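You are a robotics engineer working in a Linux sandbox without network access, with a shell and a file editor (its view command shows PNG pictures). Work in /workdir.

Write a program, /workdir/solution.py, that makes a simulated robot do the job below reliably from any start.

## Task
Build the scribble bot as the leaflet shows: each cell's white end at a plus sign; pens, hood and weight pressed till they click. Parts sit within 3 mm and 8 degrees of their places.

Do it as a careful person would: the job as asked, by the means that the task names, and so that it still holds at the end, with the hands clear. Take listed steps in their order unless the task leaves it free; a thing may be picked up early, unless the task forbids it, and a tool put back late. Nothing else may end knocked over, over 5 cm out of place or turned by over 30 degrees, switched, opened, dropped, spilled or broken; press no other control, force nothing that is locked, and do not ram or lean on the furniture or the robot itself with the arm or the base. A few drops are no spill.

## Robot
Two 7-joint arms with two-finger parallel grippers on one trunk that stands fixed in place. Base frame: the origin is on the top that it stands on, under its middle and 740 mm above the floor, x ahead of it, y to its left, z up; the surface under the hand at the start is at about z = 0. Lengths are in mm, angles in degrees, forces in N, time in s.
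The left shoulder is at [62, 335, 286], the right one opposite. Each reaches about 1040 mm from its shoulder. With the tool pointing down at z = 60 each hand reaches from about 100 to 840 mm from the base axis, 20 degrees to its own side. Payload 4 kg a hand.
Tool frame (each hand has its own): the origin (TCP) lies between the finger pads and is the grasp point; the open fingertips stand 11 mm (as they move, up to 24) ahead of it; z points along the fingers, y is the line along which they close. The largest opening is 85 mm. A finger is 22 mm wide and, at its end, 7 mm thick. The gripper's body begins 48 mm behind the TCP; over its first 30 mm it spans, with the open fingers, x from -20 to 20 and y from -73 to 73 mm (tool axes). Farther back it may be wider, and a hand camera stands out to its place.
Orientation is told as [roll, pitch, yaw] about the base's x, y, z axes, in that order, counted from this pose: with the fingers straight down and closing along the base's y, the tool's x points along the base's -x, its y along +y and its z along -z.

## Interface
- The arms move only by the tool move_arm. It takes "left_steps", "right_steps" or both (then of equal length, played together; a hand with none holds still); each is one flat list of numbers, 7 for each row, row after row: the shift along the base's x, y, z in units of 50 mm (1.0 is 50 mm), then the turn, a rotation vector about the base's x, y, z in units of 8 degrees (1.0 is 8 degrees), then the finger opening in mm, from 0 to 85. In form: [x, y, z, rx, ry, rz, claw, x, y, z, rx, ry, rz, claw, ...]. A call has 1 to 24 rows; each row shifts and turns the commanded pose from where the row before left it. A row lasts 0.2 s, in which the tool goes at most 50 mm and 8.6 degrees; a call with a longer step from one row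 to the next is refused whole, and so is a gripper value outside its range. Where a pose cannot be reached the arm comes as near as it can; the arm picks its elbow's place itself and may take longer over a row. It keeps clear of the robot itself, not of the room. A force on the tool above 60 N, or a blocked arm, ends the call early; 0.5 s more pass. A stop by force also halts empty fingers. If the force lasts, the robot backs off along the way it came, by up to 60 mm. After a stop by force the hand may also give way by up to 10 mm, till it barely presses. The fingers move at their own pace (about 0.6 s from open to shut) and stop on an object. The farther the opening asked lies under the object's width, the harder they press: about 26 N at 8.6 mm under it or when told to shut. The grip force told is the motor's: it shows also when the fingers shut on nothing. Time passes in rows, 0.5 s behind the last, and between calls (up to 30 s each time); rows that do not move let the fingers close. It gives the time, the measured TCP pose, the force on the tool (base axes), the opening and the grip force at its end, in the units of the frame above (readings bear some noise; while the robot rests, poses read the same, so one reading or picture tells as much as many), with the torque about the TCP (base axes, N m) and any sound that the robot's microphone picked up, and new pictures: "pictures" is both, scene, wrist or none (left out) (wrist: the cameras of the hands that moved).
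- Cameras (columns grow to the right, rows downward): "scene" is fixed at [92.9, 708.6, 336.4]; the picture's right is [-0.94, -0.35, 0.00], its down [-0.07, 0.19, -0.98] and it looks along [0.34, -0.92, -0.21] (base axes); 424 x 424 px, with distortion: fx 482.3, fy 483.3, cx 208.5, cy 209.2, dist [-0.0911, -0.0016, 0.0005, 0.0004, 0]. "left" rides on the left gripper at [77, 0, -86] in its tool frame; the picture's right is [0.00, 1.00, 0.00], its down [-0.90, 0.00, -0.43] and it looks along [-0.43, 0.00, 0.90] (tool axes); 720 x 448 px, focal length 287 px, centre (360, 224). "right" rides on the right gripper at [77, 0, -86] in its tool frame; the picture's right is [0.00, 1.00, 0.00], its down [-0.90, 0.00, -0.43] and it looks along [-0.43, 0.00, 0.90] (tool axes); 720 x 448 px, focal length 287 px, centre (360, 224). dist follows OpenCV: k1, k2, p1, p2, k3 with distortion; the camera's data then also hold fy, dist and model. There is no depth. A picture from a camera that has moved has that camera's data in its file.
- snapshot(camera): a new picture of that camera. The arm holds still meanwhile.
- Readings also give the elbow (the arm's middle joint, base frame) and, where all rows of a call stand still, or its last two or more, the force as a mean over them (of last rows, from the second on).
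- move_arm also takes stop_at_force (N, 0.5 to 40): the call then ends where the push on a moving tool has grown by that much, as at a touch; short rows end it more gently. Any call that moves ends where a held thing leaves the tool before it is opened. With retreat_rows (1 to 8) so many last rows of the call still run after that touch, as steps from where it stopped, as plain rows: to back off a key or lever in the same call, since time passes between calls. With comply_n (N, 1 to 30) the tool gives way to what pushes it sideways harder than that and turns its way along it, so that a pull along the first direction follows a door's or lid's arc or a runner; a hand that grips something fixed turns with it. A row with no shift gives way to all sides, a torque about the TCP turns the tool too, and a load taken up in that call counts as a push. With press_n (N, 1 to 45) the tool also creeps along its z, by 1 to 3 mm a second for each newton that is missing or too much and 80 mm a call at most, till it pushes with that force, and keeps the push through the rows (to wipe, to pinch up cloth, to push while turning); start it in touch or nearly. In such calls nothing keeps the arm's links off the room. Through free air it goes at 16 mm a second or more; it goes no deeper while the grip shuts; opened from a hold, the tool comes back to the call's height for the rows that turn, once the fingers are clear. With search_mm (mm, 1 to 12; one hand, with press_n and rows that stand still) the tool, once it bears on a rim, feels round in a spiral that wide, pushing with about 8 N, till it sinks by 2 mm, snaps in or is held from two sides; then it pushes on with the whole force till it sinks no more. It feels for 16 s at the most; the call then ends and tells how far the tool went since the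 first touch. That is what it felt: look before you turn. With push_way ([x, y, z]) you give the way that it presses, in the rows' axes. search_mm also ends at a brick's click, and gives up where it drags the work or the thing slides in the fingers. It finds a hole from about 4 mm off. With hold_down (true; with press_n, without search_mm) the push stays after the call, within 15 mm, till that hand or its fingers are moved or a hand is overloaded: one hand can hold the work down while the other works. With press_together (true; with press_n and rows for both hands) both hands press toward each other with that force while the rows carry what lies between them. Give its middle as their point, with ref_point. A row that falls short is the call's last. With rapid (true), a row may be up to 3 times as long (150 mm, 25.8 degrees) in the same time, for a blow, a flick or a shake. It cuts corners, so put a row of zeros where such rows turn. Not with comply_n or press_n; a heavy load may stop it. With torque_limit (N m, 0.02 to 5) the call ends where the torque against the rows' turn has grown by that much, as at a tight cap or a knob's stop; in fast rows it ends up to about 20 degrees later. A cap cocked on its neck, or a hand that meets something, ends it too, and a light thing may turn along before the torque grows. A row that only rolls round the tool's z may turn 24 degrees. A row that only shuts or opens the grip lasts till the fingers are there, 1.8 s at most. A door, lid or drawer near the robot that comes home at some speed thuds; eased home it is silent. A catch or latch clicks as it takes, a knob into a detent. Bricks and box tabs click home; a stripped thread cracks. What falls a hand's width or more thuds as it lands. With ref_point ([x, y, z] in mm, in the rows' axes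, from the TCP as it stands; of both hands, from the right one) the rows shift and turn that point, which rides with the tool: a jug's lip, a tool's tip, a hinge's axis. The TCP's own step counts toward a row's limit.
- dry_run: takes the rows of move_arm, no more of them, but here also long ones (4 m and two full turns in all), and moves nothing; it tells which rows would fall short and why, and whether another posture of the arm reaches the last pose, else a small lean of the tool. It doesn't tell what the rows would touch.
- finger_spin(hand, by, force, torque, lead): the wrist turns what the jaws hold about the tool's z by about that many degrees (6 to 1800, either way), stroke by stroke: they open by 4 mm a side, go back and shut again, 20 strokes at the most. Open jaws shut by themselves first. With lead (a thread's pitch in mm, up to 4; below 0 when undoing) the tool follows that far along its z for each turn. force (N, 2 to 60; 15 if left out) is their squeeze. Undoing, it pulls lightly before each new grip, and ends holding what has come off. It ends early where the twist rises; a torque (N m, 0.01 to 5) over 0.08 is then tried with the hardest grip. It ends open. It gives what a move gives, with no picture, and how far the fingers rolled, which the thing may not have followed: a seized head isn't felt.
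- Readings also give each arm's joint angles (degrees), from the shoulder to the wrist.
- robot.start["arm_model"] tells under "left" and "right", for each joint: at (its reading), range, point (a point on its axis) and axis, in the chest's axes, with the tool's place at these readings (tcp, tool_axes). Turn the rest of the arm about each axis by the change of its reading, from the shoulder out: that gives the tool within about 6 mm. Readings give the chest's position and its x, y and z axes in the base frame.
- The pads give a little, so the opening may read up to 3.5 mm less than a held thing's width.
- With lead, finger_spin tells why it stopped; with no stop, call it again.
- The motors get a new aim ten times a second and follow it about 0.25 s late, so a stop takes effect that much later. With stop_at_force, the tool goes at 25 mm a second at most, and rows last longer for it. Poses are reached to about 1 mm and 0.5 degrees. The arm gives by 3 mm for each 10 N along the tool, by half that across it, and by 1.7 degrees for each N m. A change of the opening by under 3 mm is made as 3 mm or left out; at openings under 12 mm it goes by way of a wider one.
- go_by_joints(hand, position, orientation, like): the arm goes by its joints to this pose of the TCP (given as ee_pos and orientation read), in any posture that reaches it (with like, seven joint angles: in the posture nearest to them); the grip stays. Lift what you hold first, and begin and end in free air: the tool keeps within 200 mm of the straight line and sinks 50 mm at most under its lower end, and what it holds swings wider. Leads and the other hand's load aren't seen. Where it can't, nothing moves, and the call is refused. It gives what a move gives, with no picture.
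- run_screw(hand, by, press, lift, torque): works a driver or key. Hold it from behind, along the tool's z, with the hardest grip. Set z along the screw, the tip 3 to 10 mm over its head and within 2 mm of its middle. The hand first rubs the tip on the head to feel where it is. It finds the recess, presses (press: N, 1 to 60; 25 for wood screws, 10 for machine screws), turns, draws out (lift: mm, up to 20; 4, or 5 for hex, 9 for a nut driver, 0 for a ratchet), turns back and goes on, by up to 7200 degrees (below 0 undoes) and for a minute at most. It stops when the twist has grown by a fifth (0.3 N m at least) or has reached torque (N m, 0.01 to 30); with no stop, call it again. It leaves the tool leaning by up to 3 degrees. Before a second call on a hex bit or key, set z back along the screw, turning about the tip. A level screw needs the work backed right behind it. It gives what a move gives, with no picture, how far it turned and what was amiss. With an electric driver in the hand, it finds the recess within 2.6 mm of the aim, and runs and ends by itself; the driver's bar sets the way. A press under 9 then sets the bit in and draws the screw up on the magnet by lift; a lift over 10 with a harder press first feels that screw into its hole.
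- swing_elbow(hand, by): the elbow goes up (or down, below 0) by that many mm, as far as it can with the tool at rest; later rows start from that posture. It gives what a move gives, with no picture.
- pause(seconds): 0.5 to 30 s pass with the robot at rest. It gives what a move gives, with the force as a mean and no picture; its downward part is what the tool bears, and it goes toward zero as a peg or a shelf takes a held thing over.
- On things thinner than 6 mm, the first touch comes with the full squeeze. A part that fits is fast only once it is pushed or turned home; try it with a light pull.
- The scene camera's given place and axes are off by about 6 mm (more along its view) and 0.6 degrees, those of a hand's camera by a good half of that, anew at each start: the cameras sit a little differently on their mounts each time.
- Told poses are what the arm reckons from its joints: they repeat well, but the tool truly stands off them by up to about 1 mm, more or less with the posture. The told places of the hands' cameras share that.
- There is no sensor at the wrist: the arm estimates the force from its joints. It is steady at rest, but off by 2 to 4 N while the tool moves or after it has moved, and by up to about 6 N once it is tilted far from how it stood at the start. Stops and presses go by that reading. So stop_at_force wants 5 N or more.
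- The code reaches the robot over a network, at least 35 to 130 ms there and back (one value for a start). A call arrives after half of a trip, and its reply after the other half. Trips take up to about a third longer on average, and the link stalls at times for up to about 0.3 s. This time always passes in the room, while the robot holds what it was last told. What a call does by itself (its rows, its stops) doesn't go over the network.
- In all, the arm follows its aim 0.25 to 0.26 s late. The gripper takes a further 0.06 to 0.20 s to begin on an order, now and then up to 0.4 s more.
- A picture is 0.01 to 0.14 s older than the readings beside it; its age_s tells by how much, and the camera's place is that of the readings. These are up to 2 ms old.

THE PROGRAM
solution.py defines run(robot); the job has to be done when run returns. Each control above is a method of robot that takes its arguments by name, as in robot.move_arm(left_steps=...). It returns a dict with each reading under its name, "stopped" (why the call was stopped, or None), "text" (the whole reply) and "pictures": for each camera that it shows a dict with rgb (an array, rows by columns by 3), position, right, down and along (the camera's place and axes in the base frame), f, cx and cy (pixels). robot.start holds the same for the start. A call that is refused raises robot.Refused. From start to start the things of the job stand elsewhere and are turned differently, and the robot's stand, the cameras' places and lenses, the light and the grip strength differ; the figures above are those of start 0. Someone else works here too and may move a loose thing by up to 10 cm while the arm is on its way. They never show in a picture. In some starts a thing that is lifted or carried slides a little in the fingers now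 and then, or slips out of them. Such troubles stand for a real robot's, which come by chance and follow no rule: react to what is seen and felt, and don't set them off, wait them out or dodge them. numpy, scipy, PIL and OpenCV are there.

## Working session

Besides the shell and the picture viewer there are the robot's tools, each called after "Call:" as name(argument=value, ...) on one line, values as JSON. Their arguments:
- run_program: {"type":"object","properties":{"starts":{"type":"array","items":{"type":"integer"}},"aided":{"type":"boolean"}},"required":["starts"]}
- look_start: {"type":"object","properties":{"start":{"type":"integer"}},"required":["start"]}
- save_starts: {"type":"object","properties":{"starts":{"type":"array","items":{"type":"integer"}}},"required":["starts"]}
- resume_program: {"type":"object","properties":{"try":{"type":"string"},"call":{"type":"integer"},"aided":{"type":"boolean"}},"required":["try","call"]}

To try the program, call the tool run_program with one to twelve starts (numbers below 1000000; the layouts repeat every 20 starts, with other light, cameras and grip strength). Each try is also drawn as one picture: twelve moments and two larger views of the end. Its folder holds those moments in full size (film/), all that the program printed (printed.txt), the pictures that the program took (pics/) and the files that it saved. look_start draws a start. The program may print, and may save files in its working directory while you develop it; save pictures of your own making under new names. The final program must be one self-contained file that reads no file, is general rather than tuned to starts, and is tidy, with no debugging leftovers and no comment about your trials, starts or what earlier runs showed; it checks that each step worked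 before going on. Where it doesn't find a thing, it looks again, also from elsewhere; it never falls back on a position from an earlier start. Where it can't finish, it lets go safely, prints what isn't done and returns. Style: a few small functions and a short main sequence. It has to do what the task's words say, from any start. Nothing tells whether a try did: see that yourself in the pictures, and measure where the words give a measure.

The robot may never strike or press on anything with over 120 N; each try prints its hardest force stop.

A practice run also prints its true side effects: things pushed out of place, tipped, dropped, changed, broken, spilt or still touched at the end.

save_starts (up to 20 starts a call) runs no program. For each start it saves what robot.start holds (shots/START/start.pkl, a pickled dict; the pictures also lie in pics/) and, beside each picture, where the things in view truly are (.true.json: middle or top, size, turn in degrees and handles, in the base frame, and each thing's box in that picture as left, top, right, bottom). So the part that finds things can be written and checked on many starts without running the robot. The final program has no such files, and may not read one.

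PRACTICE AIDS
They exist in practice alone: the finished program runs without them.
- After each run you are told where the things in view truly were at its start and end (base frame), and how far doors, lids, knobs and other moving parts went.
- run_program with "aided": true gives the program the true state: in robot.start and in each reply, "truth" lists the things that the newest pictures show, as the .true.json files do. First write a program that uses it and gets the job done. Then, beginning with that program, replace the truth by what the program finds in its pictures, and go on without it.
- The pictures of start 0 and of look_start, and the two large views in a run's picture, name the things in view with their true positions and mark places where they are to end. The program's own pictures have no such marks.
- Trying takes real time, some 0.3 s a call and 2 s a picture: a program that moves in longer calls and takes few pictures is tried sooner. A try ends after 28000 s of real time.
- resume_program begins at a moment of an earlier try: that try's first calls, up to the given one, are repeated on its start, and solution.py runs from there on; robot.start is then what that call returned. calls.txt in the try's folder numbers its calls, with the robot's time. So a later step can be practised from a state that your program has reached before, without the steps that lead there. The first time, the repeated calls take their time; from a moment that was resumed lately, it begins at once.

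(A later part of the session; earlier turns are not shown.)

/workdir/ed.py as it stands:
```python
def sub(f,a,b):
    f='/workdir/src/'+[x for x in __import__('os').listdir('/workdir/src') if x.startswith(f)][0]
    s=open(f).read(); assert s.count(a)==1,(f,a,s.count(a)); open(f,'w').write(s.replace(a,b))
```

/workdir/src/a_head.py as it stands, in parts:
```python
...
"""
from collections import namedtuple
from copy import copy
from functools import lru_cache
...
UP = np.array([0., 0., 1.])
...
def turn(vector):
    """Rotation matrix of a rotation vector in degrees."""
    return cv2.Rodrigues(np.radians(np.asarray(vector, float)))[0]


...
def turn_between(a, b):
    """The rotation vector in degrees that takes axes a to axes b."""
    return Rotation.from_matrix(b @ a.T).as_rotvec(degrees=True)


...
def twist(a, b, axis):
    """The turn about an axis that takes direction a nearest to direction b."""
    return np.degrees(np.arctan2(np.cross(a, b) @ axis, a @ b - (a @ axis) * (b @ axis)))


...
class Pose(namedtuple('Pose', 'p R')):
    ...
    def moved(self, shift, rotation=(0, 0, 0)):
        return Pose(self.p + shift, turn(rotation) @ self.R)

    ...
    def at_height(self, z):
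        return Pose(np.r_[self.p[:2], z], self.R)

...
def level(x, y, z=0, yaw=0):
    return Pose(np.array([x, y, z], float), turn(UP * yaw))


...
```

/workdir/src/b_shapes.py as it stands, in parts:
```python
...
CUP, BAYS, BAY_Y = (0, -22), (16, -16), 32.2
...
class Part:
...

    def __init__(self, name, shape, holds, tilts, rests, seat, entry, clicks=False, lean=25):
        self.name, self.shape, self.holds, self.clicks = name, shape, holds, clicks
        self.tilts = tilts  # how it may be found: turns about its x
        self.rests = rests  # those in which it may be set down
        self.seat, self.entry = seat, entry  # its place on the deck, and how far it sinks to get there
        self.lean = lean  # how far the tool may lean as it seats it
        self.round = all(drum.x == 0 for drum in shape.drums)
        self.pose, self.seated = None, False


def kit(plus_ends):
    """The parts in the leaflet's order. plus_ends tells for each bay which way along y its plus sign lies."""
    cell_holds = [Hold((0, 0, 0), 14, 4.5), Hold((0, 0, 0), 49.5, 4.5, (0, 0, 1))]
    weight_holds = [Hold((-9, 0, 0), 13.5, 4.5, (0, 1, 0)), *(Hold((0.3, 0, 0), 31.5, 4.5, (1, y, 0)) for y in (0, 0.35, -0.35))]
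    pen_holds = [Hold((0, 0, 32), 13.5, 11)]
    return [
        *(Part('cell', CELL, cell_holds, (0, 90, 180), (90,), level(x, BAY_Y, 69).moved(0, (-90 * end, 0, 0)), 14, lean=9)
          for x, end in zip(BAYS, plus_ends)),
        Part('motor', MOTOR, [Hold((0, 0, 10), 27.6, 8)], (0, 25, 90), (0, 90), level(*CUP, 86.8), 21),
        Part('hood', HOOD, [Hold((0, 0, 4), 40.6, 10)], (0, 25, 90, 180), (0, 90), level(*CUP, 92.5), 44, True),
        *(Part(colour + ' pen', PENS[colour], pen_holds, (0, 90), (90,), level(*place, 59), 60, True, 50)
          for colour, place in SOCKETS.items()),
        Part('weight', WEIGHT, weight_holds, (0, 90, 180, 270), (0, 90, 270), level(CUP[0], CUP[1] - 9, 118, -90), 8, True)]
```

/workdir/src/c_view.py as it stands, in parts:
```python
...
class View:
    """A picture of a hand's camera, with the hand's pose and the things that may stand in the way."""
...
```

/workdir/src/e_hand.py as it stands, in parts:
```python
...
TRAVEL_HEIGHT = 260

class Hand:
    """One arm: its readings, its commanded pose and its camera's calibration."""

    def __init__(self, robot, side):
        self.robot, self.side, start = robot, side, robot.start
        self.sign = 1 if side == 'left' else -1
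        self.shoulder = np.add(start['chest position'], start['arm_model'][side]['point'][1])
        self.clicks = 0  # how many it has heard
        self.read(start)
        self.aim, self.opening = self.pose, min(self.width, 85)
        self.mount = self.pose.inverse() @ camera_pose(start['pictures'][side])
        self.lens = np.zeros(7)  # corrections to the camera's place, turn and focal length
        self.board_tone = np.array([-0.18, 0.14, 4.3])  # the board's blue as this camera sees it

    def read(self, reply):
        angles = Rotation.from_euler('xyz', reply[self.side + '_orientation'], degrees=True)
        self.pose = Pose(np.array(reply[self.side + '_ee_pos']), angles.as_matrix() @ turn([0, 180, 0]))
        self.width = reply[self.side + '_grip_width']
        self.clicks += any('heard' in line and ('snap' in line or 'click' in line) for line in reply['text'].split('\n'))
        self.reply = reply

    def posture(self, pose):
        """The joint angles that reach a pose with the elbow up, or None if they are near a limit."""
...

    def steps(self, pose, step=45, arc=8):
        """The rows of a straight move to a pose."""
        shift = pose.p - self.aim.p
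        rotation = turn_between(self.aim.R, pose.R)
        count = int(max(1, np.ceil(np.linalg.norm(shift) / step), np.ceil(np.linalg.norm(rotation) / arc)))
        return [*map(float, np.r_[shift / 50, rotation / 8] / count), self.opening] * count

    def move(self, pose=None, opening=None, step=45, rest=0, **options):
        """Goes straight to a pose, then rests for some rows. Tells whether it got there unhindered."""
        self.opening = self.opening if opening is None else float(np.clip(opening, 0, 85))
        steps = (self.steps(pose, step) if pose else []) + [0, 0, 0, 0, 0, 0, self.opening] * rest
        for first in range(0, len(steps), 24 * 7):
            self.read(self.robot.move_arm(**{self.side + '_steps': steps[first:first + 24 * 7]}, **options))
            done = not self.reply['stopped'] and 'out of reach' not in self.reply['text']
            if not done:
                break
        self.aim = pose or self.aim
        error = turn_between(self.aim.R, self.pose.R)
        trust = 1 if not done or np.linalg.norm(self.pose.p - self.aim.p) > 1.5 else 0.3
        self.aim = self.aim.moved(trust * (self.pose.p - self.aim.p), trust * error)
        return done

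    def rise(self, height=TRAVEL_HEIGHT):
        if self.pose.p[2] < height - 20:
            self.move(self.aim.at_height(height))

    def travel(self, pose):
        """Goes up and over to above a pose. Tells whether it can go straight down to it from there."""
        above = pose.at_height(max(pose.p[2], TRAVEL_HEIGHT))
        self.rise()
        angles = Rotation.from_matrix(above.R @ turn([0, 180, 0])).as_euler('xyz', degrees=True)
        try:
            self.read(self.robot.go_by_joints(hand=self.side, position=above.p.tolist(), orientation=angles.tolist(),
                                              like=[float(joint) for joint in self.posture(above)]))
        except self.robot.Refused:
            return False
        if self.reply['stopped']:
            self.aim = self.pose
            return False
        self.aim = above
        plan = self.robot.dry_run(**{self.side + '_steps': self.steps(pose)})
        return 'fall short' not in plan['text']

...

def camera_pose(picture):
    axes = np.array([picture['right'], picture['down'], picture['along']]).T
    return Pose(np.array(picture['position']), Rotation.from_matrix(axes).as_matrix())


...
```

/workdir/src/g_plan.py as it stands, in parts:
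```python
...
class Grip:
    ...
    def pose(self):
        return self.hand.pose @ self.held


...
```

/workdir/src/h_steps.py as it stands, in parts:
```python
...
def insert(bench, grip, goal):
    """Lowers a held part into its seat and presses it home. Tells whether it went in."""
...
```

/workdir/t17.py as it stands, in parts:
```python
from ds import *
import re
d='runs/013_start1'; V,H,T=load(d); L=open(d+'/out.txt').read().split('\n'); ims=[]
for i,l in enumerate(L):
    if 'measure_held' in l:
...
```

```bash
cd /workdir && cat src/f_bench.py src/g_plan.py
```

```text
# ---------------------------------------------------------------- the bench

class Relief:
    """The heights of the things on the table, widened by each of four margins."""

    ORIGIN, MARGINS = np.array([150, 750]), (1, 3, 5, 8)

    def __init__(self, blocks):
        self.plain = np.zeros((1500, 1000), np.float32)
        for block in sorted(blocks, key=lambda block: block[:, 2].max()):
            corners = cv2.convexHull(np.round(block[:, :2] + self.ORIGIN).astype(np.int32))
            cv2.fillConvexPoly(self.plain, corners, block[:, 2].max())
        kernels = (cv2.getStructuringElement(cv2.MORPH_ELLIPSE, (2 * margin + 1,) * 2) for margin in self.MARGINS)
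        self.widened = np.dstack([cv2.dilate(self.plain, kernel) for kernel in kernels])

    def heights(self, points):
        return sample(self.plain, np.round(points[..., :2] + self.ORIGIN))

    def gaps(self, points):
        """For each margin, how far the points stay over the things."""
        return (points[:, 2:] - sample(self.widened, points[:, :2] + self.ORIGIN)).min(0)

    def cleared(self, tool, body, most):
        """A tool pose, raised clear of the things by so much at most, with a cost for how tight it is."""
        lifts = np.maximum(0, 1.2 - self.gaps(tool(body)))
        costs = np.where(lifts <= most, [45, 15, 5, 0] + 4 * lifts, np.inf)
        return costs.min(), tool.moved(UP * lifts[costs.argmin()])

    def room(self, points):
        """How far the bare board reaches round each point."""
        distances = cv2.distanceTransform(np.uint8(abs(self.plain - GROUNDS[1]) < 0.5), cv2.DIST_L2, 5)
        return sample(distances, points[..., :2] + self.ORIGIN)


class Bench:
    """The hands, and where the deck, the board, the leaflet and the parts are."""

    def __init__(self, robot):
        self.hands = [Hand(robot, 'left'), Hand(robot, 'right')]
        self.busy = self.deck = self.board = self.leaflet = None
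        self.parts = kit((1, -1))

    def relief(self, without=None):
        fixed = ((self.deck, DECK_BLOCKS), (self.board, BOARD_BLOCKS), (self.leaflet, LEAFLET_BLOCKS))
        loose = [part.pose(hull(drum)) for part in self.parts if part.pose and part is not without
                 for drum in part.shape.drums]
        return Relief(ROBOT_BLOCKS + loose + [pose(block) for pose, blocks in fixed for block in blocks])

    def screens(self, without=None):
        return [(part.shape, part.pose) for part in self.parts if part.seated and part is not without]

    def park(self, hand):
        hand.rise(380)
        y = (self.board.p[1] if self.board else 0) + hand.sign * 450
        if not hand.travel(pointing_down([430, np.clip(y, -550, 550), 380], 150 * hand.sign)):
            raise Trouble(f'the {hand.side} hand did not get out of the way')

    def bring(self, hand, pose):
        """Takes a hand to above a pose, with the other out of its way."""
        if self.busy not in (None, hand):
            self.park(self.busy)
        self.busy = hand
        return hand.travel(pose)

    def effort(self, hand, point):
        return np.linalg.norm(point - hand.shoulder) / 10 + 10 * (hand is not self.busy)

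    def look_at(self, point, directions, heights=(100, 160), subject=None):
        """Pictures of a point, as nearly along each direction as a hand can get."""
        relief, body, views = self.relief(subject), gripper(85), []
        for direction in directions:
            options = [(cost + self.effort(hand, point) + (height - heights[0]) / 4, hand, pose)
                       for hand, height in product(self.hands, heights)
                       for cost, pose in stations(hand, point, direction, height)]
            fit_ones = ((hand, pose) for _, hand, pose in sorted(options, key=lambda option: option[0])
                        if relief.gaps(pose(body))[-1] > 25 and hand.reaches(pose)
                        and (not subject or relief.gaps(np.linspace(point, pose(hand.mount.p), 30)[3:])[1] > 0))
            for hand, pose in islice(fit_ones, 4):
                if self.bring(hand, pose) and hand.move(pose, opening=85):
                    views.append(hand.look())
                    break
        return views


def around(count, start=0, slant=0.55):
    """Downward directions from so many sides."""
    return [turn(UP * (start + 360 * k / count)) @ [slant, 0, -1] for k in range(count)]


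# ---------------------------------------------------------------- finding things

FOUND, CONFIRMED = 0.6, 0.45  # the least match of a part that is sought, and of one that is where it should be


def table_grid(frame, xs, ys, z):
    return frame(np.stack(np.meshgrid(np.arange(*xs, 4), np.arange(*ys, 4), [z]), -1)[:, :, 0])


def deck_in(view):
    """The deck's pose if a picture shows it: a yellow patch amid the board's blue."""
    points = table_grid(level(0, 0), (150, 600), (-450, 450), 62)
    strength = blurred(ground_map('yellow', [view], points), 5) * blurred(ground_map('board', [view], points), 20)
    for place in peaks(3 * strength, points, 2):
        poses = [level(*place[:2], yaw=yaw) for yaw in range(-24, 25, 4)]
        pose = fit(DECK, search(DECK, poses, [view], grid(32, 2))[0], [view], (5, 5, 2, 0.1, 0.1, 3))
        if match(DECK, pose, [view])[0] > 0.55:
            return pose.at_height(0)


def find_deck(bench, start):
    """Looks for the deck in the first pictures, then from high over the table."""
    def views():
        yield from [View(hand, start['pictures'][hand.side]) for hand in bench.hands]
        for hand in bench.hands:
            bench.park(hand)
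        for y, hand in product((0, 150, 300), bench.hands):
            if bench.bring(hand, pointing_down([380, hand.sign * y, 380], 90 * hand.sign, 20)):
                yield hand.look()

    bench.deck = bench.board = next(filter(None, map(deck_in, views())), None)
    if not bench.deck:
        raise Trouble('the deck is not to be seen')
    bench.leaflet = bench.board @ level(170, 0)
    for hand in bench.hands[::-1]:
        bench.park(hand)
    bench.busy = None


def calibrate(bench, hand):
    """Turns a hand over the deck to learn how its camera sits and sees colours. Gives the pictures."""
    views, deck = [], bench.deck
    for wrist, height in ((45, 150), (135, 235), (225, 150), (315, 235)):
        pose = pointing_down(deck.p + UP * height, heading(deck.p - hand.shoulder) + hand.sign * wrist)
        if not (hand.reaches(pose) and bench.bring(hand, pose) and hand.move(pose, opening=85)):
            raise Trouble(f'the {hand.side} hand does not get over the deck')
        views.append(hand.look())
    starts = [search(DECK, [deck.spun(yaw) for yaw in (-2, 0, 2)], [view], grid(20, 1))[0] for view in views]
    edges = [view.edges(DECK, fit(DECK, pose, [view], (5, 5, 5, 0.2, 0.2, 3)), 1.5) for view, pose in zip(views, starts)]
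    spread = (8, 8, 0.1, 0.4, 0.4, 3)
    deck = fit(DECK, solve(edges, deck, deck, spread, hand), views, spread, (2, 1.5), hand)
    if min(match(DECK, deck, [view])[0] for view in views) < 0.35:
        raise Trouble(f'the {hand.side} camera could not be calibrated')
    bench.deck = level(*deck.p[:2], yaw=heading(deck.R[:, 0]))
    points = bench.deck(grid(145, 5) + UP * GROUNDS[1])
    tones = np.vstack([sample(view.tones, view.project(points[view.shows(points)])) for view in views])
    hand.board_tone = np.median(tones[tones[:, 0] < tones[:, 1]], 0)
    return views


def plus_ends(bench, views):
    """For each bay, which way along the deck's y its red plus sign lies."""
    def redness(x, end):
        points = bench.deck(grid(2, 1) + [x, BAY_Y + 18 * end, GROUNDS[2]])
        return np.mean([sample(view.tones, view.project(points))[:, 0] for view in views])

    return [1 if redness(x, 1) > redness(x, -1) else -1 for x in BAYS]


def survey(bench, attempt=0):
    """Pictures of the whole work area; each attempt takes them from another side."""
    places = [(x * side, y) for y, side in zip((-310, -105, 105, 310), (1, -1, 1, -1)) for x in (90, -110)]
    direction = around(1, 130 * attempt, 0.4 * bool(attempt))
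    return [view for x, y in places for view in bench.look_at(bench.board([x, y, 12]), direction, (270,))]


def find_furniture(bench, views):
    bench.board = fit(BOARD, bench.deck, views, (2, 2, 0.01, 0.01, 0.01, 1), (6, 3, 2))
    shifts = np.array(list(product(range(-15, 16, 3), range(-120, 121, 3), [0])), float) @ bench.board.R.T
    poses = [bench.board @ level(178, 0, yaw=yaw) for yaw in range(-5, 6)]
    bench.leaflet = fit(LEAFLET, search(LEAFLET, poses, views, shifts)[0], views, (3, 3, 0.01, 0.01, 0.01, 1))


def spot(bench, part, views):
    """Where the pictures show a part: (match, pose) pairs, without the place of its twin."""
    patch, relief = part.shape.drums[0], bench.relief(part)
    layers = np.array([table_grid(bench.board, (-300, 240), (-460, 460), z) for z in (10, 30, 52, 75, 95)])
    colour = ground_map(patch.colour, views, layers, bench.leaflet) * (layers[..., 2] > relief.heights(layers) - 4)
    strength = np.array([blurred(layer, patch.radius / 7) - blurred(layer, patch.radius / 2 + 2) for layer in colour])
    others = [other.pose.p for other in bench.parts if other.pose and other is not part]
    for place in peaks(strength, layers, 4):
        near = relief.heights(place + grid(30, 5))
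        grounds = [ground for ground in GROUNDS if (abs(near - ground) < 1).any()]
        if grounds:
            score, pose = recognise(part, place, grounds, views)
            if score > FOUND and all(np.linalg.norm(pose.p - other) > 10 for other in others):
                yield score, pose


def update(bench, part, views):
    """Sets a part's pose from some pictures. Tells whether they show it."""
    found = list(spot(bench, part, views))
    if found:
        expected = part.pose
        part.pose = max(found, key=lambda f: f[0] + 0.15 * bool(expected and np.linalg.norm(f[1].p - expected.p) < 15))[1]
    return bool(found)


def locate(bench, part, attempt):
    """Measures a part from close by. If it isn't where it was, the table is searched for it."""
    for search_round in range(4):
        if part.pose:
            before = part.pose
            views = bench.look_at(before.p, around(3, 40 * (attempt + search_round)), subject=part)
            if not update(bench, part, views):
                part.pose = None
            elif np.linalg.norm(part.pose.p - before.p) < 30:
                return
        if not part.pose:
            update(bench, part, survey(bench, attempt + search_round + 1))
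    raise Trouble(f'the {part.name} is not to be found')


# ---------------------------------------------------------------- planning grips

Goal = namedtuple('Goal', 'cost pose is_seat')
PICK_PLAY, SEAT_PLAY = 9, 5  # how much wider than the part the fingers stand


class Grip:
    """A part in a hand, or as it will be held."""

    def __init__(self, hand, part, hold, held):
        self.hand, self.part, self.hold = hand, part, hold
        self.held = held  # the part's pose in the tool frame

    def tool(self, pose):
        """The tool pose that brings the part to a pose. A lying roller is rolled so that the tool is over it."""
        if self.part.round and abs(pose.axis[2]) < 0.5:
            pose = pose.spun(twist(pose.R @ self.held.R[2], -UP, pose.axis))
        return pose @ self.held.inverse()

    def firm(self):
        return abs(self.hand.width - self.hold.width) < 3.5

    def pose(self):
        return self.hand.pose @ self.held


def tool_at(point, hold, R, relief):
    """The cost and the tool pose of a hold. In a tight place the pads sit off its point."""
    best = np.inf, None
    for aside in (0, -3, 3, -5, 5, -7, 7):
        if aside ** 2 / 2 < best[0]:
            tool = Pose(point + R @ [aside, 0, hold.depth - fingertips(hold.width)], R)
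            cost, tool = relief.cleared(tool, gripper(hold.width + PICK_PLAY), 0.6 * hold.depth)
            best = min(best, (cost + aside ** 2 / 2, tool), key=itemgetter(0))
    return best


def grips(bench, part, pose, relief, leans=range(-45, 46, 15)):
    """The ways to take a part at a pose, each with its cost."""
    for hold in part.holds:
        along = pose.R @ unit(np.array(hold.line or UP))
        for yaw, lean in product(heading(along) * (abs(along[2]) < 0.9) + np.arange(0, 360, 15), leans):
            R = pointing_down(UP, yaw, lean).R
            line = along * (along @ R[:, 1]) if hold.line else R[:, 1] - along * (along @ R[:, 1])
            if angle(line, R[:, 1]) < 8:
                cost, tool = tool_at(pose(hold.point), hold, swing(R[:, 1], line) @ R, relief)
                cost += 0.4 * abs(lean) + 30 * part.holds.index(hold)
                yield from ((cost + bench.effort(hand, tool.p) / 2, Grip(hand, part, hold, tool.inverse() @ pose))
                            for hand in bench.hands if tool and hand.reaches(tool))


def seat_goals(bench, part):
    seat = bench.deck @ part.seat
    return [Goal(0, seat.spun(spin), True) for spin in (range(0, 360, 15) if part.round and seat.axis[2] > 0.5 else [0])]


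def board_goals(bench, part, relief):
    """Poses on free spots of the board. They cost what it takes to go on from there to the seat."""
    points = table_grid(bench.board, (-90, 90), (-280, 280), GROUNDS[1])
    room = relief.room(points)
    for place, tilt, yaw in product(peaks(room * (room > 30), points, 8, 55), part.rests, range(0, 360, 30)):
        R = turn(UP * yaw) @ turn([tilt, 0, 0])
        pose = Pose(place + UP * lowest(part.shape, R), R)
        if yaw == 0 or tilt or not part.round:
            onward = min((cost + 3 * angle(grip.tool(part.seat).axis, -UP)
                          for cost, grip in grips(bench, part, pose, relief, (-45, 0, 45))), default=np.inf)
        yield Goal(onward - relief.room(place) / 4, pose, False)


def best_plan(ways, goals, relief, attempt):
    """The cheapest grip and goal that go together, or None. Later attempts vary the choice."""
    chance, options = np.random.default_rng(attempt), []
    for (cost, grip), goal in product(ways, goals):
        tool = grip.tool(goal.pose)
        tilt = angle(tool.axis, -UP)
        if tilt < (grip.part.lean if goal.is_seat else 50) and abs(tool.R[2, 1]) < 0.2:
            cost += goal.cost + (2 if goal.is_seat else 0.5) * tilt + 4 * attempt * chance.random()
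            options.append((cost, grip, goal, tool))
    least, best = np.inf, None
    for cost, grip, goal, tool in sorted(options, key=itemgetter(0)):
        if cost < least:
            play, lift = (SEAT_PLAY, 1.5) if goal.is_seat else (PICK_PLAY, 12)
            extra, raised = relief.cleared(tool, gripper(grip.hold.width + play), lift)
            if cost + extra < least and grip.hand.reaches(tool):
                least, best = cost + extra, (grip, goal._replace(pose=raised @ grip.held))
    return best


def plan(bench, part, attempt, grip=None, to_seat=True):
    """A grip, unless the part is held already, and a goal: its seat if that can be, else a spot on the board."""
    relief = bench.relief(part)
    ways = [(0, grip)] if grip else list(grips(bench, part, part.pose, relief))
    direct = [way for way in ways if to_seat and way[1].hold is part.holds[0]]
    return (best_plan(direct, seat_goals(bench, part), relief, attempt)
            or best_plan(ways, board_goals(bench, part, relief), relief, attempt) or (grip, None))
```

```bash
cd /workdir && cat src/h_steps.py src/z_debug.py; cat lg.sh ds.py ed.py; ls runs
```

```text
# ---------------------------------------------------------------- the steps

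def pick(bench, grip):
    """Takes a part, after a last look at it. Tells whether the hand has it."""
    hand, part = grip.hand, grip.part
    tool = part.pose @ grip.held.inverse()
    hand.move(opening=grip.hold.width + PICK_PLAY, rest=1)
    if not (bench.bring(hand, tool) and hand.move(tool.moved(UP * 50))):
        return False
    views = [hand.look()]
    pose = fit(part.shape, search(part.shape, [part.pose], views, grid(5, 1))[0], views, (2, 2, 0.01, 0.01, 0.01, 3))
    if match(part.shape, pose, views)[0] < CONFIRMED:
        return False
    tool = pose @ grip.held.inverse()
    if hand.move(tool.moved(UP * 35)) and hand.move(tool, step=5, stop_at_force=8):
        hand.move(opening=0, rest=1)
        grip.held = hand.pose.inverse() @ pose
        if grip.firm():
            hand.rise()
            return grip.firm()
    return False


def measure_held(grip, view):
    """Measures how a part sits in the fingers, where it may have slid or swung."""
    view, shape, point = copy(view), grip.part.shape, np.array(grip.hold.point)
    view.tool = level(0, 0)
    held = grip.held.moved([0, -grip.held(point)[1], 0])
    pivot = Pose(held(point), np.eye(3))
    swung = [pivot.moved(0, (0, by, 0)) @ pivot.inverse() @ held for by in range(-40, 41, 4)]
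    slid = search(shape, swung, [view], grid(14, 1)[:, [0, 2, 1]])[0]
    fits = fit(shape, held, [view], (2, 0.3, 0.5, 0.5, 3, 3)), fit(shape, slid, [view], (2, 0.3, 2, 0.5, 3, 3))
    grip.held = fits[int(match(shape, fits[1], [view])[0] > match(shape, fits[0], [view])[0] + 0.1)]


def measure_deck(bench, views):
    """Measures the deck again: it has some play on its stand."""
    for view in views:
        view.screens += bench.screens()
    bench.deck = fit(DECK, bench.deck, views, (1.5, 1.5, 0.01, 0.01, 0.01, 1), (4, 2, 1.5))
    for part in bench.parts:
        if part.seated:
            part.pose = bench.deck @ part.seat


def line_up(bench, grip, goal, clearance):
    """Brings a held part over its goal and measures both. Gives the tool pose that puts it there, or None."""
    hand, relative = grip.hand, bench.deck.inverse() @ goal.pose
    for height in (clearance + 70, clearance + 12):
        if not (hand.move(grip.tool(bench.deck @ relative).moved(UP * height)) and grip.firm()):
            return None
        view = hand.look()
        measure_held(grip, view)
        if goal.is_seat:
            view.screens.append((grip.part.shape, grip.pose()))
            measure_deck(bench, [view])
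    return grip.tool(bench.deck @ relative)


def press(hand, force, **options):
    hand.move(rest=4, press_n=force, push_way=[0, 0, -1], **options)


def insert(bench, grip, goal):
    """Lowers a held part into its seat and presses it home. Tells whether it went in."""
    hand, part, clicks = grip.hand, grip.part, grip.hand.clicks
    tool = line_up(bench, grip, goal, part.entry)
    if not (tool and hand.move(tool.moved(UP * (part.entry + 4)))):
        return False
    hand.move(tool.moved(-4 * UP), step=5, stop_at_force=6)
    press(hand, 8)
    if 4 < hand.pose.p[2] - tool.p[2] < part.entry + 3 and grip.firm():
        press(hand, 10, search_mm=4)
    if hand.pose.p[2] - tool.p[2] > 4 or not grip.firm():
        return False
    for force in (22, 28, 35):
        if part.clicks and hand.clicks == clicks:
            press(hand, force)
    return not part.clicks or hand.clicks > clicks


def set_down(bench, grip, goal):
    """Lowers a held part onto the board. Tells whether it got there."""
    tool = line_up(bench, grip, goal, 0)
    if tool:
        grip.hand.move(tool.moved(-UP), step=5, stop_at_force=6)
    return bool(tool)


def let_go(grip, play):
    grip.hand.move(opening=grip.hold.width + play, rest=1)
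    grip.hand.rise()


def deliver(bench, grip, goal):
    """Puts a held part into its seat, or else down on the board. Tells whether it went into its seat."""
    hand, part = grip.hand, grip.part
    for attempt in range(1, 6):
        if goal and hand.travel(grip.tool(goal.pose)) and (insert if goal.is_seat else set_down)(bench, grip, goal):
            part.pose = grip.pose()
            let_go(grip, SEAT_PLAY if goal.is_seat else PICK_PLAY)
            return goal.is_seat
        if not grip.firm():
            part.pose = grip.pose().at_height(30)
            return False
        hand.rise()
        _, goal = plan(bench, part, attempt, grip, to_seat=attempt < 3)
    raise Trouble(f'no place was found for the {part.name}')


def in_seat(bench, part, views):
    """Tells whether some pictures show a part in its seat."""
    seat = bench.deck @ part.seat
    for view in views:
        view.screens = bench.screens(part)
    pose = fit(part.shape, seat, views, (2, 2, 2, 4, 4, 6), (4, 2, 1.5))
    error = angle(pose.axis, seat.axis) if part.round else np.linalg.norm(turn_between(pose.R, seat.R))
    return match(part.shape, pose, views)[0] > CONFIRMED and np.linalg.norm(pose.p - seat.p) < 3 and error < 8


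def install(bench, part):
    """Fetches a part and seats it; one that lies badly is first turned on the board."""
    for attempt in range(10):
        locate(bench, part, attempt)
        grip, goal = plan(bench, part, attempt)
        if grip and not pick(bench, grip):
            let_go(grip, PICK_PLAY)
        elif grip and deliver(bench, grip, goal):
            part.seated = in_seat(bench, part, bench.look_at(part.pose.p, around(2, 30), (190,)))
            if part.seated:
                return
    raise Trouble(f'the {part.name} could not be seated')


def prepare(bench, start):
    """Finds the deck, calibrates the cameras on it and takes stock of the table."""
    find_deck(bench, start)
    views = [view for hand in bench.hands for view in calibrate(bench, hand)]
    bench.board = bench.deck
    bench.parts = kit(plus_ends(bench, views))
    views = survey(bench)
    find_furniture(bench, views)
    for part in bench.parts:
        update(bench, part, views)


def run(robot):
    bench = Bench(robot)
    try:
        prepare(bench, robot.start)
        for part in bench.parts:
            install(bench, part)
        print('The scribble bot is built.')
    except Trouble as trouble:
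        print(f'Stopped: {trouble}. Not done:', ', '.join(part.name for part in bench.parts if not part.seated))
    for hand in bench.hands:
        hand.rise(380)


# ================= DEBUG (not in final)
import pickle, time, traceback, re
np.set_printoptions(precision=1, suppress=True, linewidth=200)
_D = dict(out=None, log=[], tag='start', depth=0, bench=None, robot=None, truth={}, t=0, ev=[])
def _f(x):
    if isinstance(x, Pose): return f'<{x.p} ax{np.round(x.axis*100).astype(int)} hx{heading(x.R[:,0]):.0f}>'
    if isinstance(x, Part): return x.name
    if isinstance(x, Hand): return x.side
    if isinstance(x, Grip): return f'G({x.hand.side} {x.part.name} w{x.hold.width} held{_f(x.held)})'
    if isinstance(x, Goal): return f'Goal({"seat" if x.is_seat else "board"} {x.cost:.0f} {_f(x.pose)})'
    if isinstance(x, View): return f'v{getattr(x,"no","?")}'
    if isinstance(x, (Bench, Relief, Shape, dict)): return ''
    if isinstance(x, (list, tuple)): return '[' + ' '.join(map(_f, x[:8])) + ']'
    if isinstance(x, (float, np.floating)): return f'{x:.2f}'
    return str(x)
def _log(*a):
    _D['out'].write(f"{_D['t']:6.1f} " + ' ' * _D['depth'] + ' '.join(map(_f, a)) + '\n'); _D['out'].flush()
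def _tr(part, near=None):
    key = {'green pen': 'green felt', 'blue pen': 'blue felt', 'red pen': 'red felt', 'motor': 'shaker'}.get(part.name, part.name)
    T = [t for t in _D['truth'] if key in t['name']]
    if not T or near is None: return ''
    t = min(T, key=lambda t: np.linalg.norm(t['centre'] - near.p))
    c = near.p + (near.axis * 4.4 if key == 'shaker' else 0)
    return f"TRUTH{t['centre']} yaw{t.get('yaw')} tilt{t.get('tilt')} err{c - t['centre']}"
def _wrap(name, after=None, quiet=False):
    f = globals()[name]
    def g(*a, **k):
        old = _D['tag']; _D['tag'] = name; t0 = time.process_time()
        if not quiet: _log(name, *a)
        _D['depth'] += 1
        try: r = f(*a, **k)
        finally: _D['depth'] -= 1; _D['tag'] = old
        _log(name, '->', r, after(r, *a) if after else '', f'({time.process_time()-t0:.1f}s)')
        if r is False and name != 'update': _D['ev'].append(f"{name}:{[_f(x.part if isinstance(x,Grip) else x) for x in a if isinstance(x,(Part,Grip))][0]}@{_D['t']:.0f}")
        return r
    globals()[name] = g
for _n in ('find_deck', 'plus_ends', 'survey', 'locate', 'pick', 'insert', 'set_down', 'deliver', 'install', 'line_up'): _wrap(_n)
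_wrap('calibrate', lambda r, b, h: f'{_f(b.deck)} lens {np.round(h.lens,2).tolist()} tone {np.round(h.board_tone.astype(float),2).tolist()}')
_wrap('find_furniture', lambda r, b, v: f'{_f(b.board)} {_f(b.leaflet)}', True)
_wrap('update', lambda r, b, p, v: f'{p.name} {_f(p.pose)} {_tr(p, p.pose)}')
_wrap('recognise', None, True)
_fit = fit
def fit(shape, prior, views, *a, **k):
    r = _fit(shape, prior, views, *a, **k)
    if _D['tag'] == 'pick': _log('lastlook', r, 'd', r.p - prior.p, match(shape, r, views)[0])
    return r
_wrap('plan', None, True)
_mh = measure_held
def measure_held(g, v):
    prior = g.held; _mh(g, v); _D['log'][v.rec].update(part=g.part.name, prior=tuple(prior), held=tuple(g.held), hold=tuple(g.hold))
_wrap('measure_held', lambda r, g, v: f'{_f(g.held)} m{match(g.part.shape, g.pose(), [v])[0]:.2f} {_tr(g.part, g.pose())}', True)
_wrap('measure_deck', lambda r, b, v: f'{_f(b.deck)} yaw{heading(b.deck.R[:,0]):.1f} m{match(DECK, b.deck, v)[0]:.2f}', True)
def _seat(r, b, p, v):
    seat = b.deck @ p.seat; pose = fit(p.shape, seat, v, (2, 2, 2, 4, 4, 6), (4, 2, 1.5))
    return f'{p.name} d{pose.p - seat.p} rot{turn_between(seat.R, pose.R)} m{match(p.shape, pose, v)[0]:.2f} {_tr(p, pose)}'
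_wrap('in_seat', _seat)
_look = Hand.look
def _look2(s):
    v = _look(s); v.no = len(_D['log']); file = f"v{v.no:03d}.png"; pic = _D['pic']
    cv2.imwrite(file, pic['rgb'][..., ::-1])
    v.rec = len(_D['log']); _D['log'].append(dict(pic={k: x for k, x in pic.items() if k != 'rgb'}, side=s.side, pose=tuple(s.pose), width=s.width, mount=tuple(s.mount), truth=_D['truth'], tag=_D['tag'], file=file, hand=s, t=_D['t']))
    _log('look', v, s.side, s.pose); return v
Hand.look = _look2
class _Robot:
    def __init__(s, r): s.r = r; s.start = r.start; s.Refused = r.Refused; s.n = 0
    def __getattr__(s, name):
        def call(**k):
            s.n += 1
            try: d = getattr(s.r, name)(**k)
            except s.r.Refused as e: _log('REFUSED', name, str(e)[:200]); _D['ev'].append('refused'); raise
            _D['t'] = d.get('t', _D['t'])
            if name == 'snapshot': _D['pic'] = d['pictures'][k['camera']]; _D['truth'] = d.get('truth') or []
            side = k.get('hand') or ('left' if 'left_steps' in k else 'right')
            extra = ' | '.join(l for l in d['text'].split('\n') if l and not l.startswith(('left_', 'right_', 'chest', 't:', 'pictures', 'stops so far', 'left joints', 'right joints')))
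            extra = re.sub(r'stopped in row \d+ \(\w+ hand\): the force on the tool changed by as much[^|]*', 'TOUCH', extra)
            if name in ('move_arm', 'go_by_joints'):
                opt = {a: b for a, b in k.items() if a in ('press_n', 'search_mm', 'stop_at_force')}
                _log(f'#{s.n}', name[0], side[0], np.array(d[side + '_ee_pos']), 'F', np.array(d[side + '_wrist_force']), 'w', d[side + '_grip_width'], str(opt or ''), extra[:260])
                if re.search('heard: (?!snap)|limit|blocked|left the|reach', extra): _D['ev'].append(f"{_D['t']:.0f}:{extra[:60]}")
            elif name == 'dry_run' and 'fall short' in d['text']: _log(f'#{s.n} dry', extra[:200])
            return d
        return call
_run = run
def run(robot):
    _D.update(out=open('out.txt', 'w'), log=[], depth=0, t=0, ev=[], truth=[]); t0 = time.process_time()
    try: _run(_Robot(robot))
    except Exception: print(traceback.format_exc()[-900:])
    for l in _D['log']: h = l.pop('hand'); l['lens'] = h.lens; l['tone'] = h.board_tone
    pickle.dump(_D['log'], open('log.pkl', 'wb'))
    print(f"t={_D['t']:.0f} cpu={time.process_time()-t0:.0f} views={len(_D['log'])}", _D['ev'][:14])
#!/bin/bash
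# lg.sh run t0 t1 [all] : compact log
d=$(ls -d runs/*$1* | tail -1)
awk -v a=${2:-0} -v b=${3:-99999} '$1>=a && $1<=b' $d/out.txt | sed -E 's/(left|right) joints allow[^]]*\]//' | if [ -z "$4" ]; then grep -v -E "recognise|look v|update  |^ *[0-9.]+ +(locate|line_up|pick|deliver|insert|set_down|in_seat|survey|install) [^-]|(locate|line_up|survey|install) ->" | grep -v -E '#[0-9]+ [gm] .* w [0-9.]+ *$'; else cat; fi | sed -E -e 's/ +/ /g' -e 's/\[ /[/g' -e 's/\([0-9.]+s\)//' -e 's/-> None//' -e "s/[{}']//g" | cut -c1-${W:-210}
import pickle,glob,sys,os,time,types
for f in sorted(glob.glob('/workdir/src/*.py')):
    if os.path.basename(f)[0] in os.environ.get('PARTS','abcdefgh'): exec(compile(open(f).read(),f,'exec'))
np.set_printoptions(precision=2,suppress=True,linewidth=170)
def tile(ims,cols,out='v/a.png'):
    h=max(i.shape[0] for i in ims); w=max(i.shape[1] for i in ims)
    ims=[np.pad(i,((0,h-i.shape[0]),(0,w-i.shape[1]),(0,0))) for i in ims]
    while len(ims)%cols: ims.append(ims[0]*0)
    cv2.imwrite(out,np.vstack([np.hstack(ims[i:i+cols]) for i in range(0,len(ims),cols)]))
RUNS=sorted(glob.glob('runs/009*')+glob.glob('runs/010*'))
def rundir(n): return n if isinstance(n,str) else sorted(glob.glob(f'runs/*_start{n}'))[-1]
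def load(d,tags=None):
    d=rundir(d); L=pickle.load(open(d+'/log.pkl','rb')); H={}; V=[]
    cal=pickle.load(open(d+'/cal.pkl','rb')) if os.path.exists(d+'/cal.pkl') else {}
    for l in L:
        h=H.setdefault(l['side'],types.SimpleNamespace(side=l['side'],mount=Pose(*l['mount']),lens=cal.get(l['side'],np.zeros(7)),board_tone=l.get('tone',np.array([-.18,.14,4.3]))))
        if 'lens' in l and not cal: h.lens=l['lens']; h.board_tone=l['tone']
        if tags and l['tag'] not in tags: continue
        h.pose=Pose(*l['pose']); h.width=l['width']
        v=View(h,dict(l['pic'],rgb=cv2.imread(d+'/'+l['file'])[...,::-1])); v.tag=l['tag']; v.truth=l.get('truth'); v.name=d[-2:]+l['file'][:3]; V.append(v)
    T={}
    for l in L:
        for t in l.get('truth') or []:
            if 'centre' in t: T.setdefault((t['name'],tuple(np.round(np.array(t['centre'])/5))),t)
    return V,H,list(T.values())
def crop(v,X,r,size=240,pts=None,label=None):
    u=v.project(np.array(X,float)); c=cv2.getRectSubPix(v.rgb,(2*r,2*r),tuple(map(float,u)))[...,::-1]
    c=(255*np.clip(c/np.percentile(c,99.5),0,1)**.8).astype('u1'); s=size/2/r; im=cv2.resize(c,(size,size),interpolation=cv2.INTER_CUBIC)
    if pts is not None:
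        for p in (v.project(pts)-u)*s+size/2-.5: cv2.circle(im,(int(round(p[0])),int(round(p[1]))),0,(255,0,255),2)
    cv2.putText(im,label or v.name,(2,11),0,.4,(0,255,255),1); return im
def fake(d,V=None,H=None,T=None):
    b=Bench.__new__(Bench); b.parts=kit((1,-1)); b.busy=None
    c=np.array([t for t in T if 'deck' in t['name']][0]['centre'])*[1,1,0]+[0,7,0]; b.deck=b.board=Pose(c,np.eye(3))
    L=[t for t in T if 'leaflet' in t['name']]; b.leaflet=level(c[0]+175,L[0]['centre'][1] if L else c[1]); return b
def sub(f,a,b):
    f='/workdir/src/'+[x for x in __import__('os').listdir('/workdir/src') if x.startswith(f)][0]
    s=open(f).read(); assert s.count(a)==1,(f,a,s.count(a)); open(f,'w').write(s.replace(a,b))
002_start1
003_start0
004_start0
005_start0
006_start0
007_start11
007_start7
008_start15
008_start5
008_start7
009_start25
010_start23
010_start29
010_start30
010_start31
010_start33
010_start34
010_start36
010_start37
011_start0
012_start1
013_start1
```

```bash
cd /workdir && ./lg.sh 013 1230 1400 | head -70; ls runs/013_start1 | head -20; cat runs/013_start1/printed.txt | head
```

```text
1231.8 measure_held  <[0.4 0. 44.8] ax[0 0 -100] hx-150> m0.80 TRUTH[282.0, 48.0, 189.0] yaw92.0 tilt0 err[0. 0.6 0.6] 
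1231.8 measure_deck  <[329.7 0.2 0. ] ax[0 0 100] hx-0> yaw-0.0 m0.60 
1234.0 measure_held  <[0.5 0. 44.4] ax[1 0 -100] hx-150> m0.87 TRUTH[281.0, 48.0, 131.0] yaw92.0 tilt0 err[0.5 0.7 0.5] 
1234.0 measure_deck  <[329.7 0.1 0. ] ax[0 0 100] hx0> yaw0.0 m0.55 
1238.5 #691 m l [281.4 48.2 105.6] F [-1. 0.6 0.6] w 14.00 stop_at_force: 6 | TOUCH
1239.8 #692 m l [281.6 48. 105.4] F [-1.9 0.4 6.9] w 14.00 press_n: 8 
1241.2 #693 m l [281.3 48. 104.3] F [-4.8 4.8 22.3] w 14.00 press_n: 22 | heard: snap
1241.2 insert -> True 
1243.9 deliver -> True 
1268.5 in_seat -> True red pen d[1.1 0.5 0.7] rot[0.7 -1.5 0.1] m0.78 TRUTH[282.0, 48.0, 59.0] yaw92.0 tilt0 err[0.8 1. 0.7] 
1295.8 update -> True weight <[216. -24.5 18. ] ax[0 0 100] hx-3> TRUTH[216.0, -24.0, 18.0] yaw-2.0 tilt0 err[-0. -0.5 0. ] 
1295.8 plan -> [G(left weight w13.5 held<[-9. -0. 20.] ax[0 0 -100] hx-180>) Goal(seat 0 <[329.7 -30.9 118. ] ax[0 0 100] hx-90>)] 
1314.8 lastlook <[216.2 -24.2 18. ] ax[0 0 100] hx-3> d [-0.7 0.3 0. ] 0.99
1317.6 #733 m l [207. -23.2 37.8] F [-1.8 -0.1 0.9] w 22.90 stop_at_force: 8 
1320.3 pick -> True 
1335.8 measure_held  <[-9.3 -0.1 19.4] ax[1 0 -100] hx-179> m0.89 TRUTH[330.0, -31.0, 196.0] yaw-90.0 tilt0 err[0. 0.1 0.2] 
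1335.8 measure_deck  <[329.7 0.3 0. ] ax[0 0 100] hx-0> yaw-0.3 m0.37 
1338.1 measure_held  <[-9.1 -0.1 19.2] ax[1 0 -100] hx-179> m0.87 TRUTH[329.0, -31.0, 138.0] yaw-90.0 tilt1 err[0.4 0.4 0.1] 
1338.1 measure_deck  <[329.6 0.4 0. ] ax[0 0 100] hx-0> yaw-0.2 m0.37 
1340.5 #745 m l [329.6 -22.5 139.1] F [-1.2 0.3 -0.3] w 14.00 stop_at_force: 6 | TOUCH
1341.8 #746 m l [329.8 -22.7 139. ] F [-2.2 1.2 7.3] w 14.00 press_n: 8 
1343.2 #747 m l [330.1 -22.9 136.5] F [-4.2 3.7 19.4] w 14.00 press_n: 22 
1344.5 #748 m l [330.2 -23.3 133.5] F [-5. 4.8 26.5] w 14.00 press_n: 28 
1345.9 #749 m l [330.3 -23.3 133.3] F [-6.3 6.5 34.5] w 14.00 press_n: 35 | heard: snap
1345.9 insert -> True 
1347.8 #750 m l [330.2 -23.3 133.7] F [-0.7 0.7 -0.6] w 18.70 | heard: pop
1349.7 deliver -> True 
1378.5 in_seat -> True weight d[0.5 -0.3 1.3] rot[0.6 0.2 0. ] m1.04 TRUTH[330.0, -32.0, 119.0] yaw-91.0 tilt0 err[-0.1 1.1 0.3] 
calls.txt
film
film.png
log.pkl
out.txt
pics
printed.txt
solution.py
v000.png
v001.png
v002.png
v003.png
v004.png
v005.png
v006.png
v007.png
v008.png
v009.png
v010.png
v011.png
The scribble bot is built.
t=1380 cpu=72 views=115 ['560:heard: thud | stopped (right hand): the held thing left the ', 'deliver:hood@560', 'insert:hood@714', 'deliver:hood@729', 'deliver:hood@788', 'deliver:hood@858', "1348:left joints allow a turn about the tool's z of: [360.0, -90."]
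```

View /workdir/start0/pics/000_scene.png

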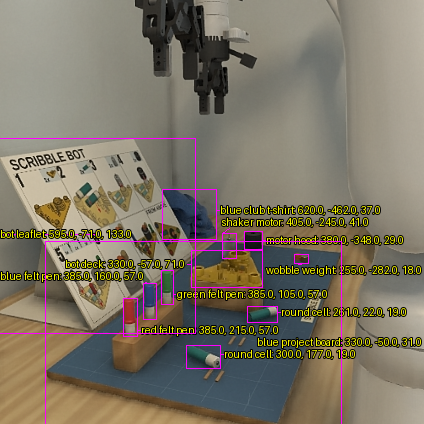

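```bash
cd /workdir && cp -r src src_ctx3 && grep -h -o "heard:[^|]*" runs/*/out.txt runs/*/printed.txt | sort | uniq -c | sort -rn | head; grep "in_seat ->" runs/013_start1/out.txt | cut -c1-150
cat > /tmp/e1.py <<'EOF'
import sys; sys.path.insert(0,'/workdir')
from ed import sub
sub('a','from collections import namedtuple\n','import re\nfrom collections import namedtuple\n')
# parts
sub('b','''    def __init__(self, name, shape, holds, tilts, rests, seat, entry, clicks=False, lean=25):
        self.name, self.shape, self.holds, self.clicks = name, shape, holds, clicks
''','''    def __init__(self, name, shape, holds, tilts, rests, seat, entry, lean=25, straddle=None):
        self.name, self.shape, self.holds = name, shape, holds
''')
sub('b','''        self.round = all(drum.x == 0 for drum in shape.drums)
        self.pose, self.seated = None, False
''','''        self.straddle = straddle  # if it has to click: the opening of the fingers that press on it
        self.round = all(drum.x == 0 for drum in shape.drums)
        self.pose, self.seated, self.clicked = None, False, False

    def done(self):
        return self.seated and (self.clicked or self.straddle is None)
''')
sub('b',"(0, 25, 90, 180), (0, 90), level(*CUP, 92.5), 44, True)","(0, 25, 90, 155, 180), (0, 90), level(*CUP, 92.5), 44, straddle=16)")
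sub('b',"60, True, 50)","60, lean=50, straddle=0)")
sub('b',"118, -90), 8, True)]","118, -90), 8, straddle=0)]")
# hand
sub('e','''class Hand:
    """One arm: its readings, its commanded pose and its camera's calibration."""

    def __init__(self, robot, side):
        self.robot, self.side, start = robot, side, robot.start
''','''def between(start, end, step=45, laps=0):
    """The poses of a straight move, one for each row. It may take a lap more or less round the vertical."""
    shift, yaw = end.p - start.p, twist(start.R[:, 1], end.R[:, 1], UP)
    lean, yaw = turn_between(start.R, turn(-UP * yaw) @ end.R), yaw + 360 * laps
    count = int(max(np.linalg.norm(shift) / step, (abs(yaw) + np.linalg.norm(lean)) / 8)) + 1
    return [start.moved(share * shift, share * lean).moved(0, UP * share * yaw) for share in np.linspace(0, 1, count + 1)]


class Hand:
    """One arm: its readings, its commanded pose and its camera's calibration."""

    def __init__(self, robot, side, sounds):
        self.robot, self.side, self.sounds, start = robot, side, sounds, robot.start
''')
sub('e',"        self.clicks = 0  # how many it has heard\n","")
sub('e','''        self.clicks += any('heard' in line and ('snap' in line or 'click' in line) for line in reply['text'].split('\\n'))
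        self.reply = reply
''','''
    def call(self, control, **arguments):
        """Uses a control of the robot, and notes its readings and the sounds of catches."""
        reply = getattr(self.robot, control)(**arguments)
        self.sounds += re.findall('snap|click|pop', ' '.join(re.findall('heard:.*', reply['text'])))
        if control not in ('snapshot', 'dry_run'):
            self.read(reply)
        return reply
''')
s=open('/workdir/src/e_hand.py').read()
a=s.index('    def steps(self, pose'); b=s.index('        self.aim = pose or self.aim')
s=s[:a]+'''    def follows(self, way):
        """Tells whether the joints can go along some poses without meeting a limit."""
        postures = [self.posture(pose) for pose in way]
        return all(postures) and abs(np.diff(postures, axis=0)).max() < 45

    def steps(self, way):
        rows = [np.r_[(b.p - a.p) / 50, turn_between(a.R, b.R) / 8, self.opening] for a, b in zip(way, way[1:])]
        return {self.side + '_steps': np.round(rows, 5).ravel().tolist()}

    def move(self, pose=None, opening=None, step=45, laps=0, rows=1, **options):
        """Goes straight to a pose, or stands still for some rows. Tells whether it was unhindered."""
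        self.opening = self.opening if opening is None else min(opening, 85)
        way = between(self.aim, pose, step, laps) if pose else [self.aim] * (rows + 1)
        for first in range(0, len(way) - 1, 24):
            reply = self.call('move_arm', **self.steps(way[first:first + 25]), **options)
            done = not reply['stopped'] and 'out of reach' not in reply['text']
            if not done:
                break
'''+s[b:]
a=s.index('        try:\n            self.read(self.robot.go_by'); b=s.index('def camera_pose')
s=s[:a]+'''        try:
            stopped = self.call('go_by_joints', hand=self.side, position=above.p.tolist(), orientation=angles.tolist(),
                                like=[float(joint) for joint in self.posture(above)])['stopped']
        except self.robot.Refused:
            return False
        self.aim = self.pose if stopped else above
        return not stopped and 'fall short' not in self.call('dry_run', **self.steps(between(above, pose)))['text']

    def look(self):
        self.call('pause', seconds=0.5)
        return View(self, self.call('snapshot', camera=self.side)['pictures'][self.side])


'''+s[b:]
open('/workdir/src/e_hand.py','w').write(s)
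sub('e','''        above = pose.at_height(max(pose.p[2], TRAVEL_HEIGHT))
        self.rise()
''','''        above = pose.at_height(max(pose.p[2], TRAVEL_HEIGHT))
        if not self.posture(above):
            return False
        self.rise()
''')
sub('f',"        self.hands = [Hand(robot, 'left'), Hand(robot, 'right')]\n","        self.sounds = []\n        self.hands = [Hand(robot, side, self.sounds) for side in ('left', 'right')]\n")
sub('f','''    def park(self, hand):''','''    def clicked(self):
        """Tells whether a catch was heard to take, and not to let go again."""
        return bool(self.sounds) and self.sounds[-1] != 'pop'

    def park(self, hand):''')
EOF
python3 /tmp/e1.py; sed -n 1,60p t16.py
```

```text
      5 heard: snap', 'stops so far: 1, the hardest at 60 N']
      4 heard: snap
      2 heard: thud 
      1 heard: snap 
      1 heard: pop', 'stops so far: 1, the hardest at 60 N']
      1 heard: pop
 271.4  in_seat -> True cell d[ 0.5 -1.5 -0. ] rot[ 0.6 -0.2  0.3] m0.92 TRUTH[346.0, 32.0, 69.0] yaw90.0 tilt0 err[ 0.1 -0.9 -0. ] (0.1s)
 409.3  in_seat -> True cell d[0.4 0.3 0.2] rot[0.5 0.  0.3] m0.93 TRUTH[314.0, 32.0, 69.0] yaw-90.0 tilt0 err[0.2 1.  0.2] (0.1s)
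 502.0  in_seat -> True motor d[0.6 0.2 0.3] rot[ 1.  -1.2 -5.5] m0.78 TRUTH[331.0, -23.0, 91.0] yaw105.0 tilt0 err[-0.2  0.8  0.5] (0.1s)
 955.1  in_seat -> True hood d[-0.3 -0.3  0.5] rot[0.3 0.2 0. ] m0.65 TRUTH[330.0, -22.0, 93.0] yaw106.0 tilt0 err[ 0.  -0.1 -0. ] (0.1s)
1063.0  in_seat -> True green pen d[ 0.6 -0.   0.4] rot[-0.4 -1.5  0. ] m0.78 TRUTH[330.0, -62.0, 59.0] yaw-1.0 tilt0 err[1.1 0.4 0.4] (0.1s)
1167.8  in_seat -> True blue pen d[-1.  -0.3  0.1] rot[-0.3  1.  -0.1] m0.84 TRUTH[378.0, 48.0, 59.0] yaw60.0 tilt0 err[-1.   0.4  0.1] (0.1s)
1268.5  in_seat -> True red pen d[1.1 0.5 0.7] rot[ 0.7 -1.5  0.1] m0.78 TRUTH[282.0, 48.0, 59.0] yaw92.0 tilt0 err[0.8 1.  0.7] (0.1s)
1378.5  in_seat -> True weight d[ 0.5 -0.3  1.3] rot[0.6 0.2 0. ] m1.04 TRUTH[330.0, -32.0, 119.0] yaw-91.0 tilt0 err[-0.1  1.1  0.3] (0.1s)
from ds import *
import __main__
KEY={'green pen': 'green felt', 'blue pen': 'blue felt', 'red pen': 'red felt', 'motor': 'shaker'}
rec=recognise; LOG=[]
def recognise(*a):
    r=rec(*a); LOG.append(r); return r
import ds; ds.recognise=recognise
def err(p,pose,T):
    ts=[t for t in T if KEY.get(p.name,p.name) in t['name']]
    c=pose.p+(pose.axis*4.4 if p.name=='motor' else 0); t=min(ts,key=lambda t:np.linalg.norm(c-t['centre'])); return c-t['centre'],t
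for d in (sys.argv[2:] or RUNS+['runs/012_start1']):
    V,H,T=load(d); b=fake(0,V,H,T)
    for h in H.values():
        W=[v for v in V if v.hand is h and v.tag[:3]=='cal']; pts=b.deck(grid(145,5)+UP*12); tn=np.vstack([sample(v.tones,v.project(pts[v.shows(pts)])) for v in W]); h.board_tone=np.median(tn[tn[:,0]<tn[:,1]],0)
    W=[v for v in V if v.tag=='survey'][:8]; find_furniture(b,W); o=[]
    for p in b.parts:
        LOG.clear()
        if sys.argv[1]=='s': ok=update(b,p,W)
        else:
            C=[v for v in V if v.tag==p.name.replace('blue ','')]; C=C[3:] if p is b.parts[1] else C[:3]
            if not C: continue
            ok=update(b,p,C)
        good=[s for s,q in LOG if np.linalg.norm(err(p,q,T)[0])<8]; bad=[s for s,q in LOG if np.linalg.norm(err(p,q,T)[0])>=8]
        e,t=err(p,p.pose,T) if ok else (None,None)
        o.append(f"{p.name[0]}:{max(good+[0]):.2f}/{max(bad+[0]):.2f}"+(f"[{e[0]:.1f},{e[1]:.1f},{e[2]:.1f}]t{angle(p.pose.axis,UP):.0f}" if ok else ' MISS'))
    print(d[-2:],' '.join(o))
```

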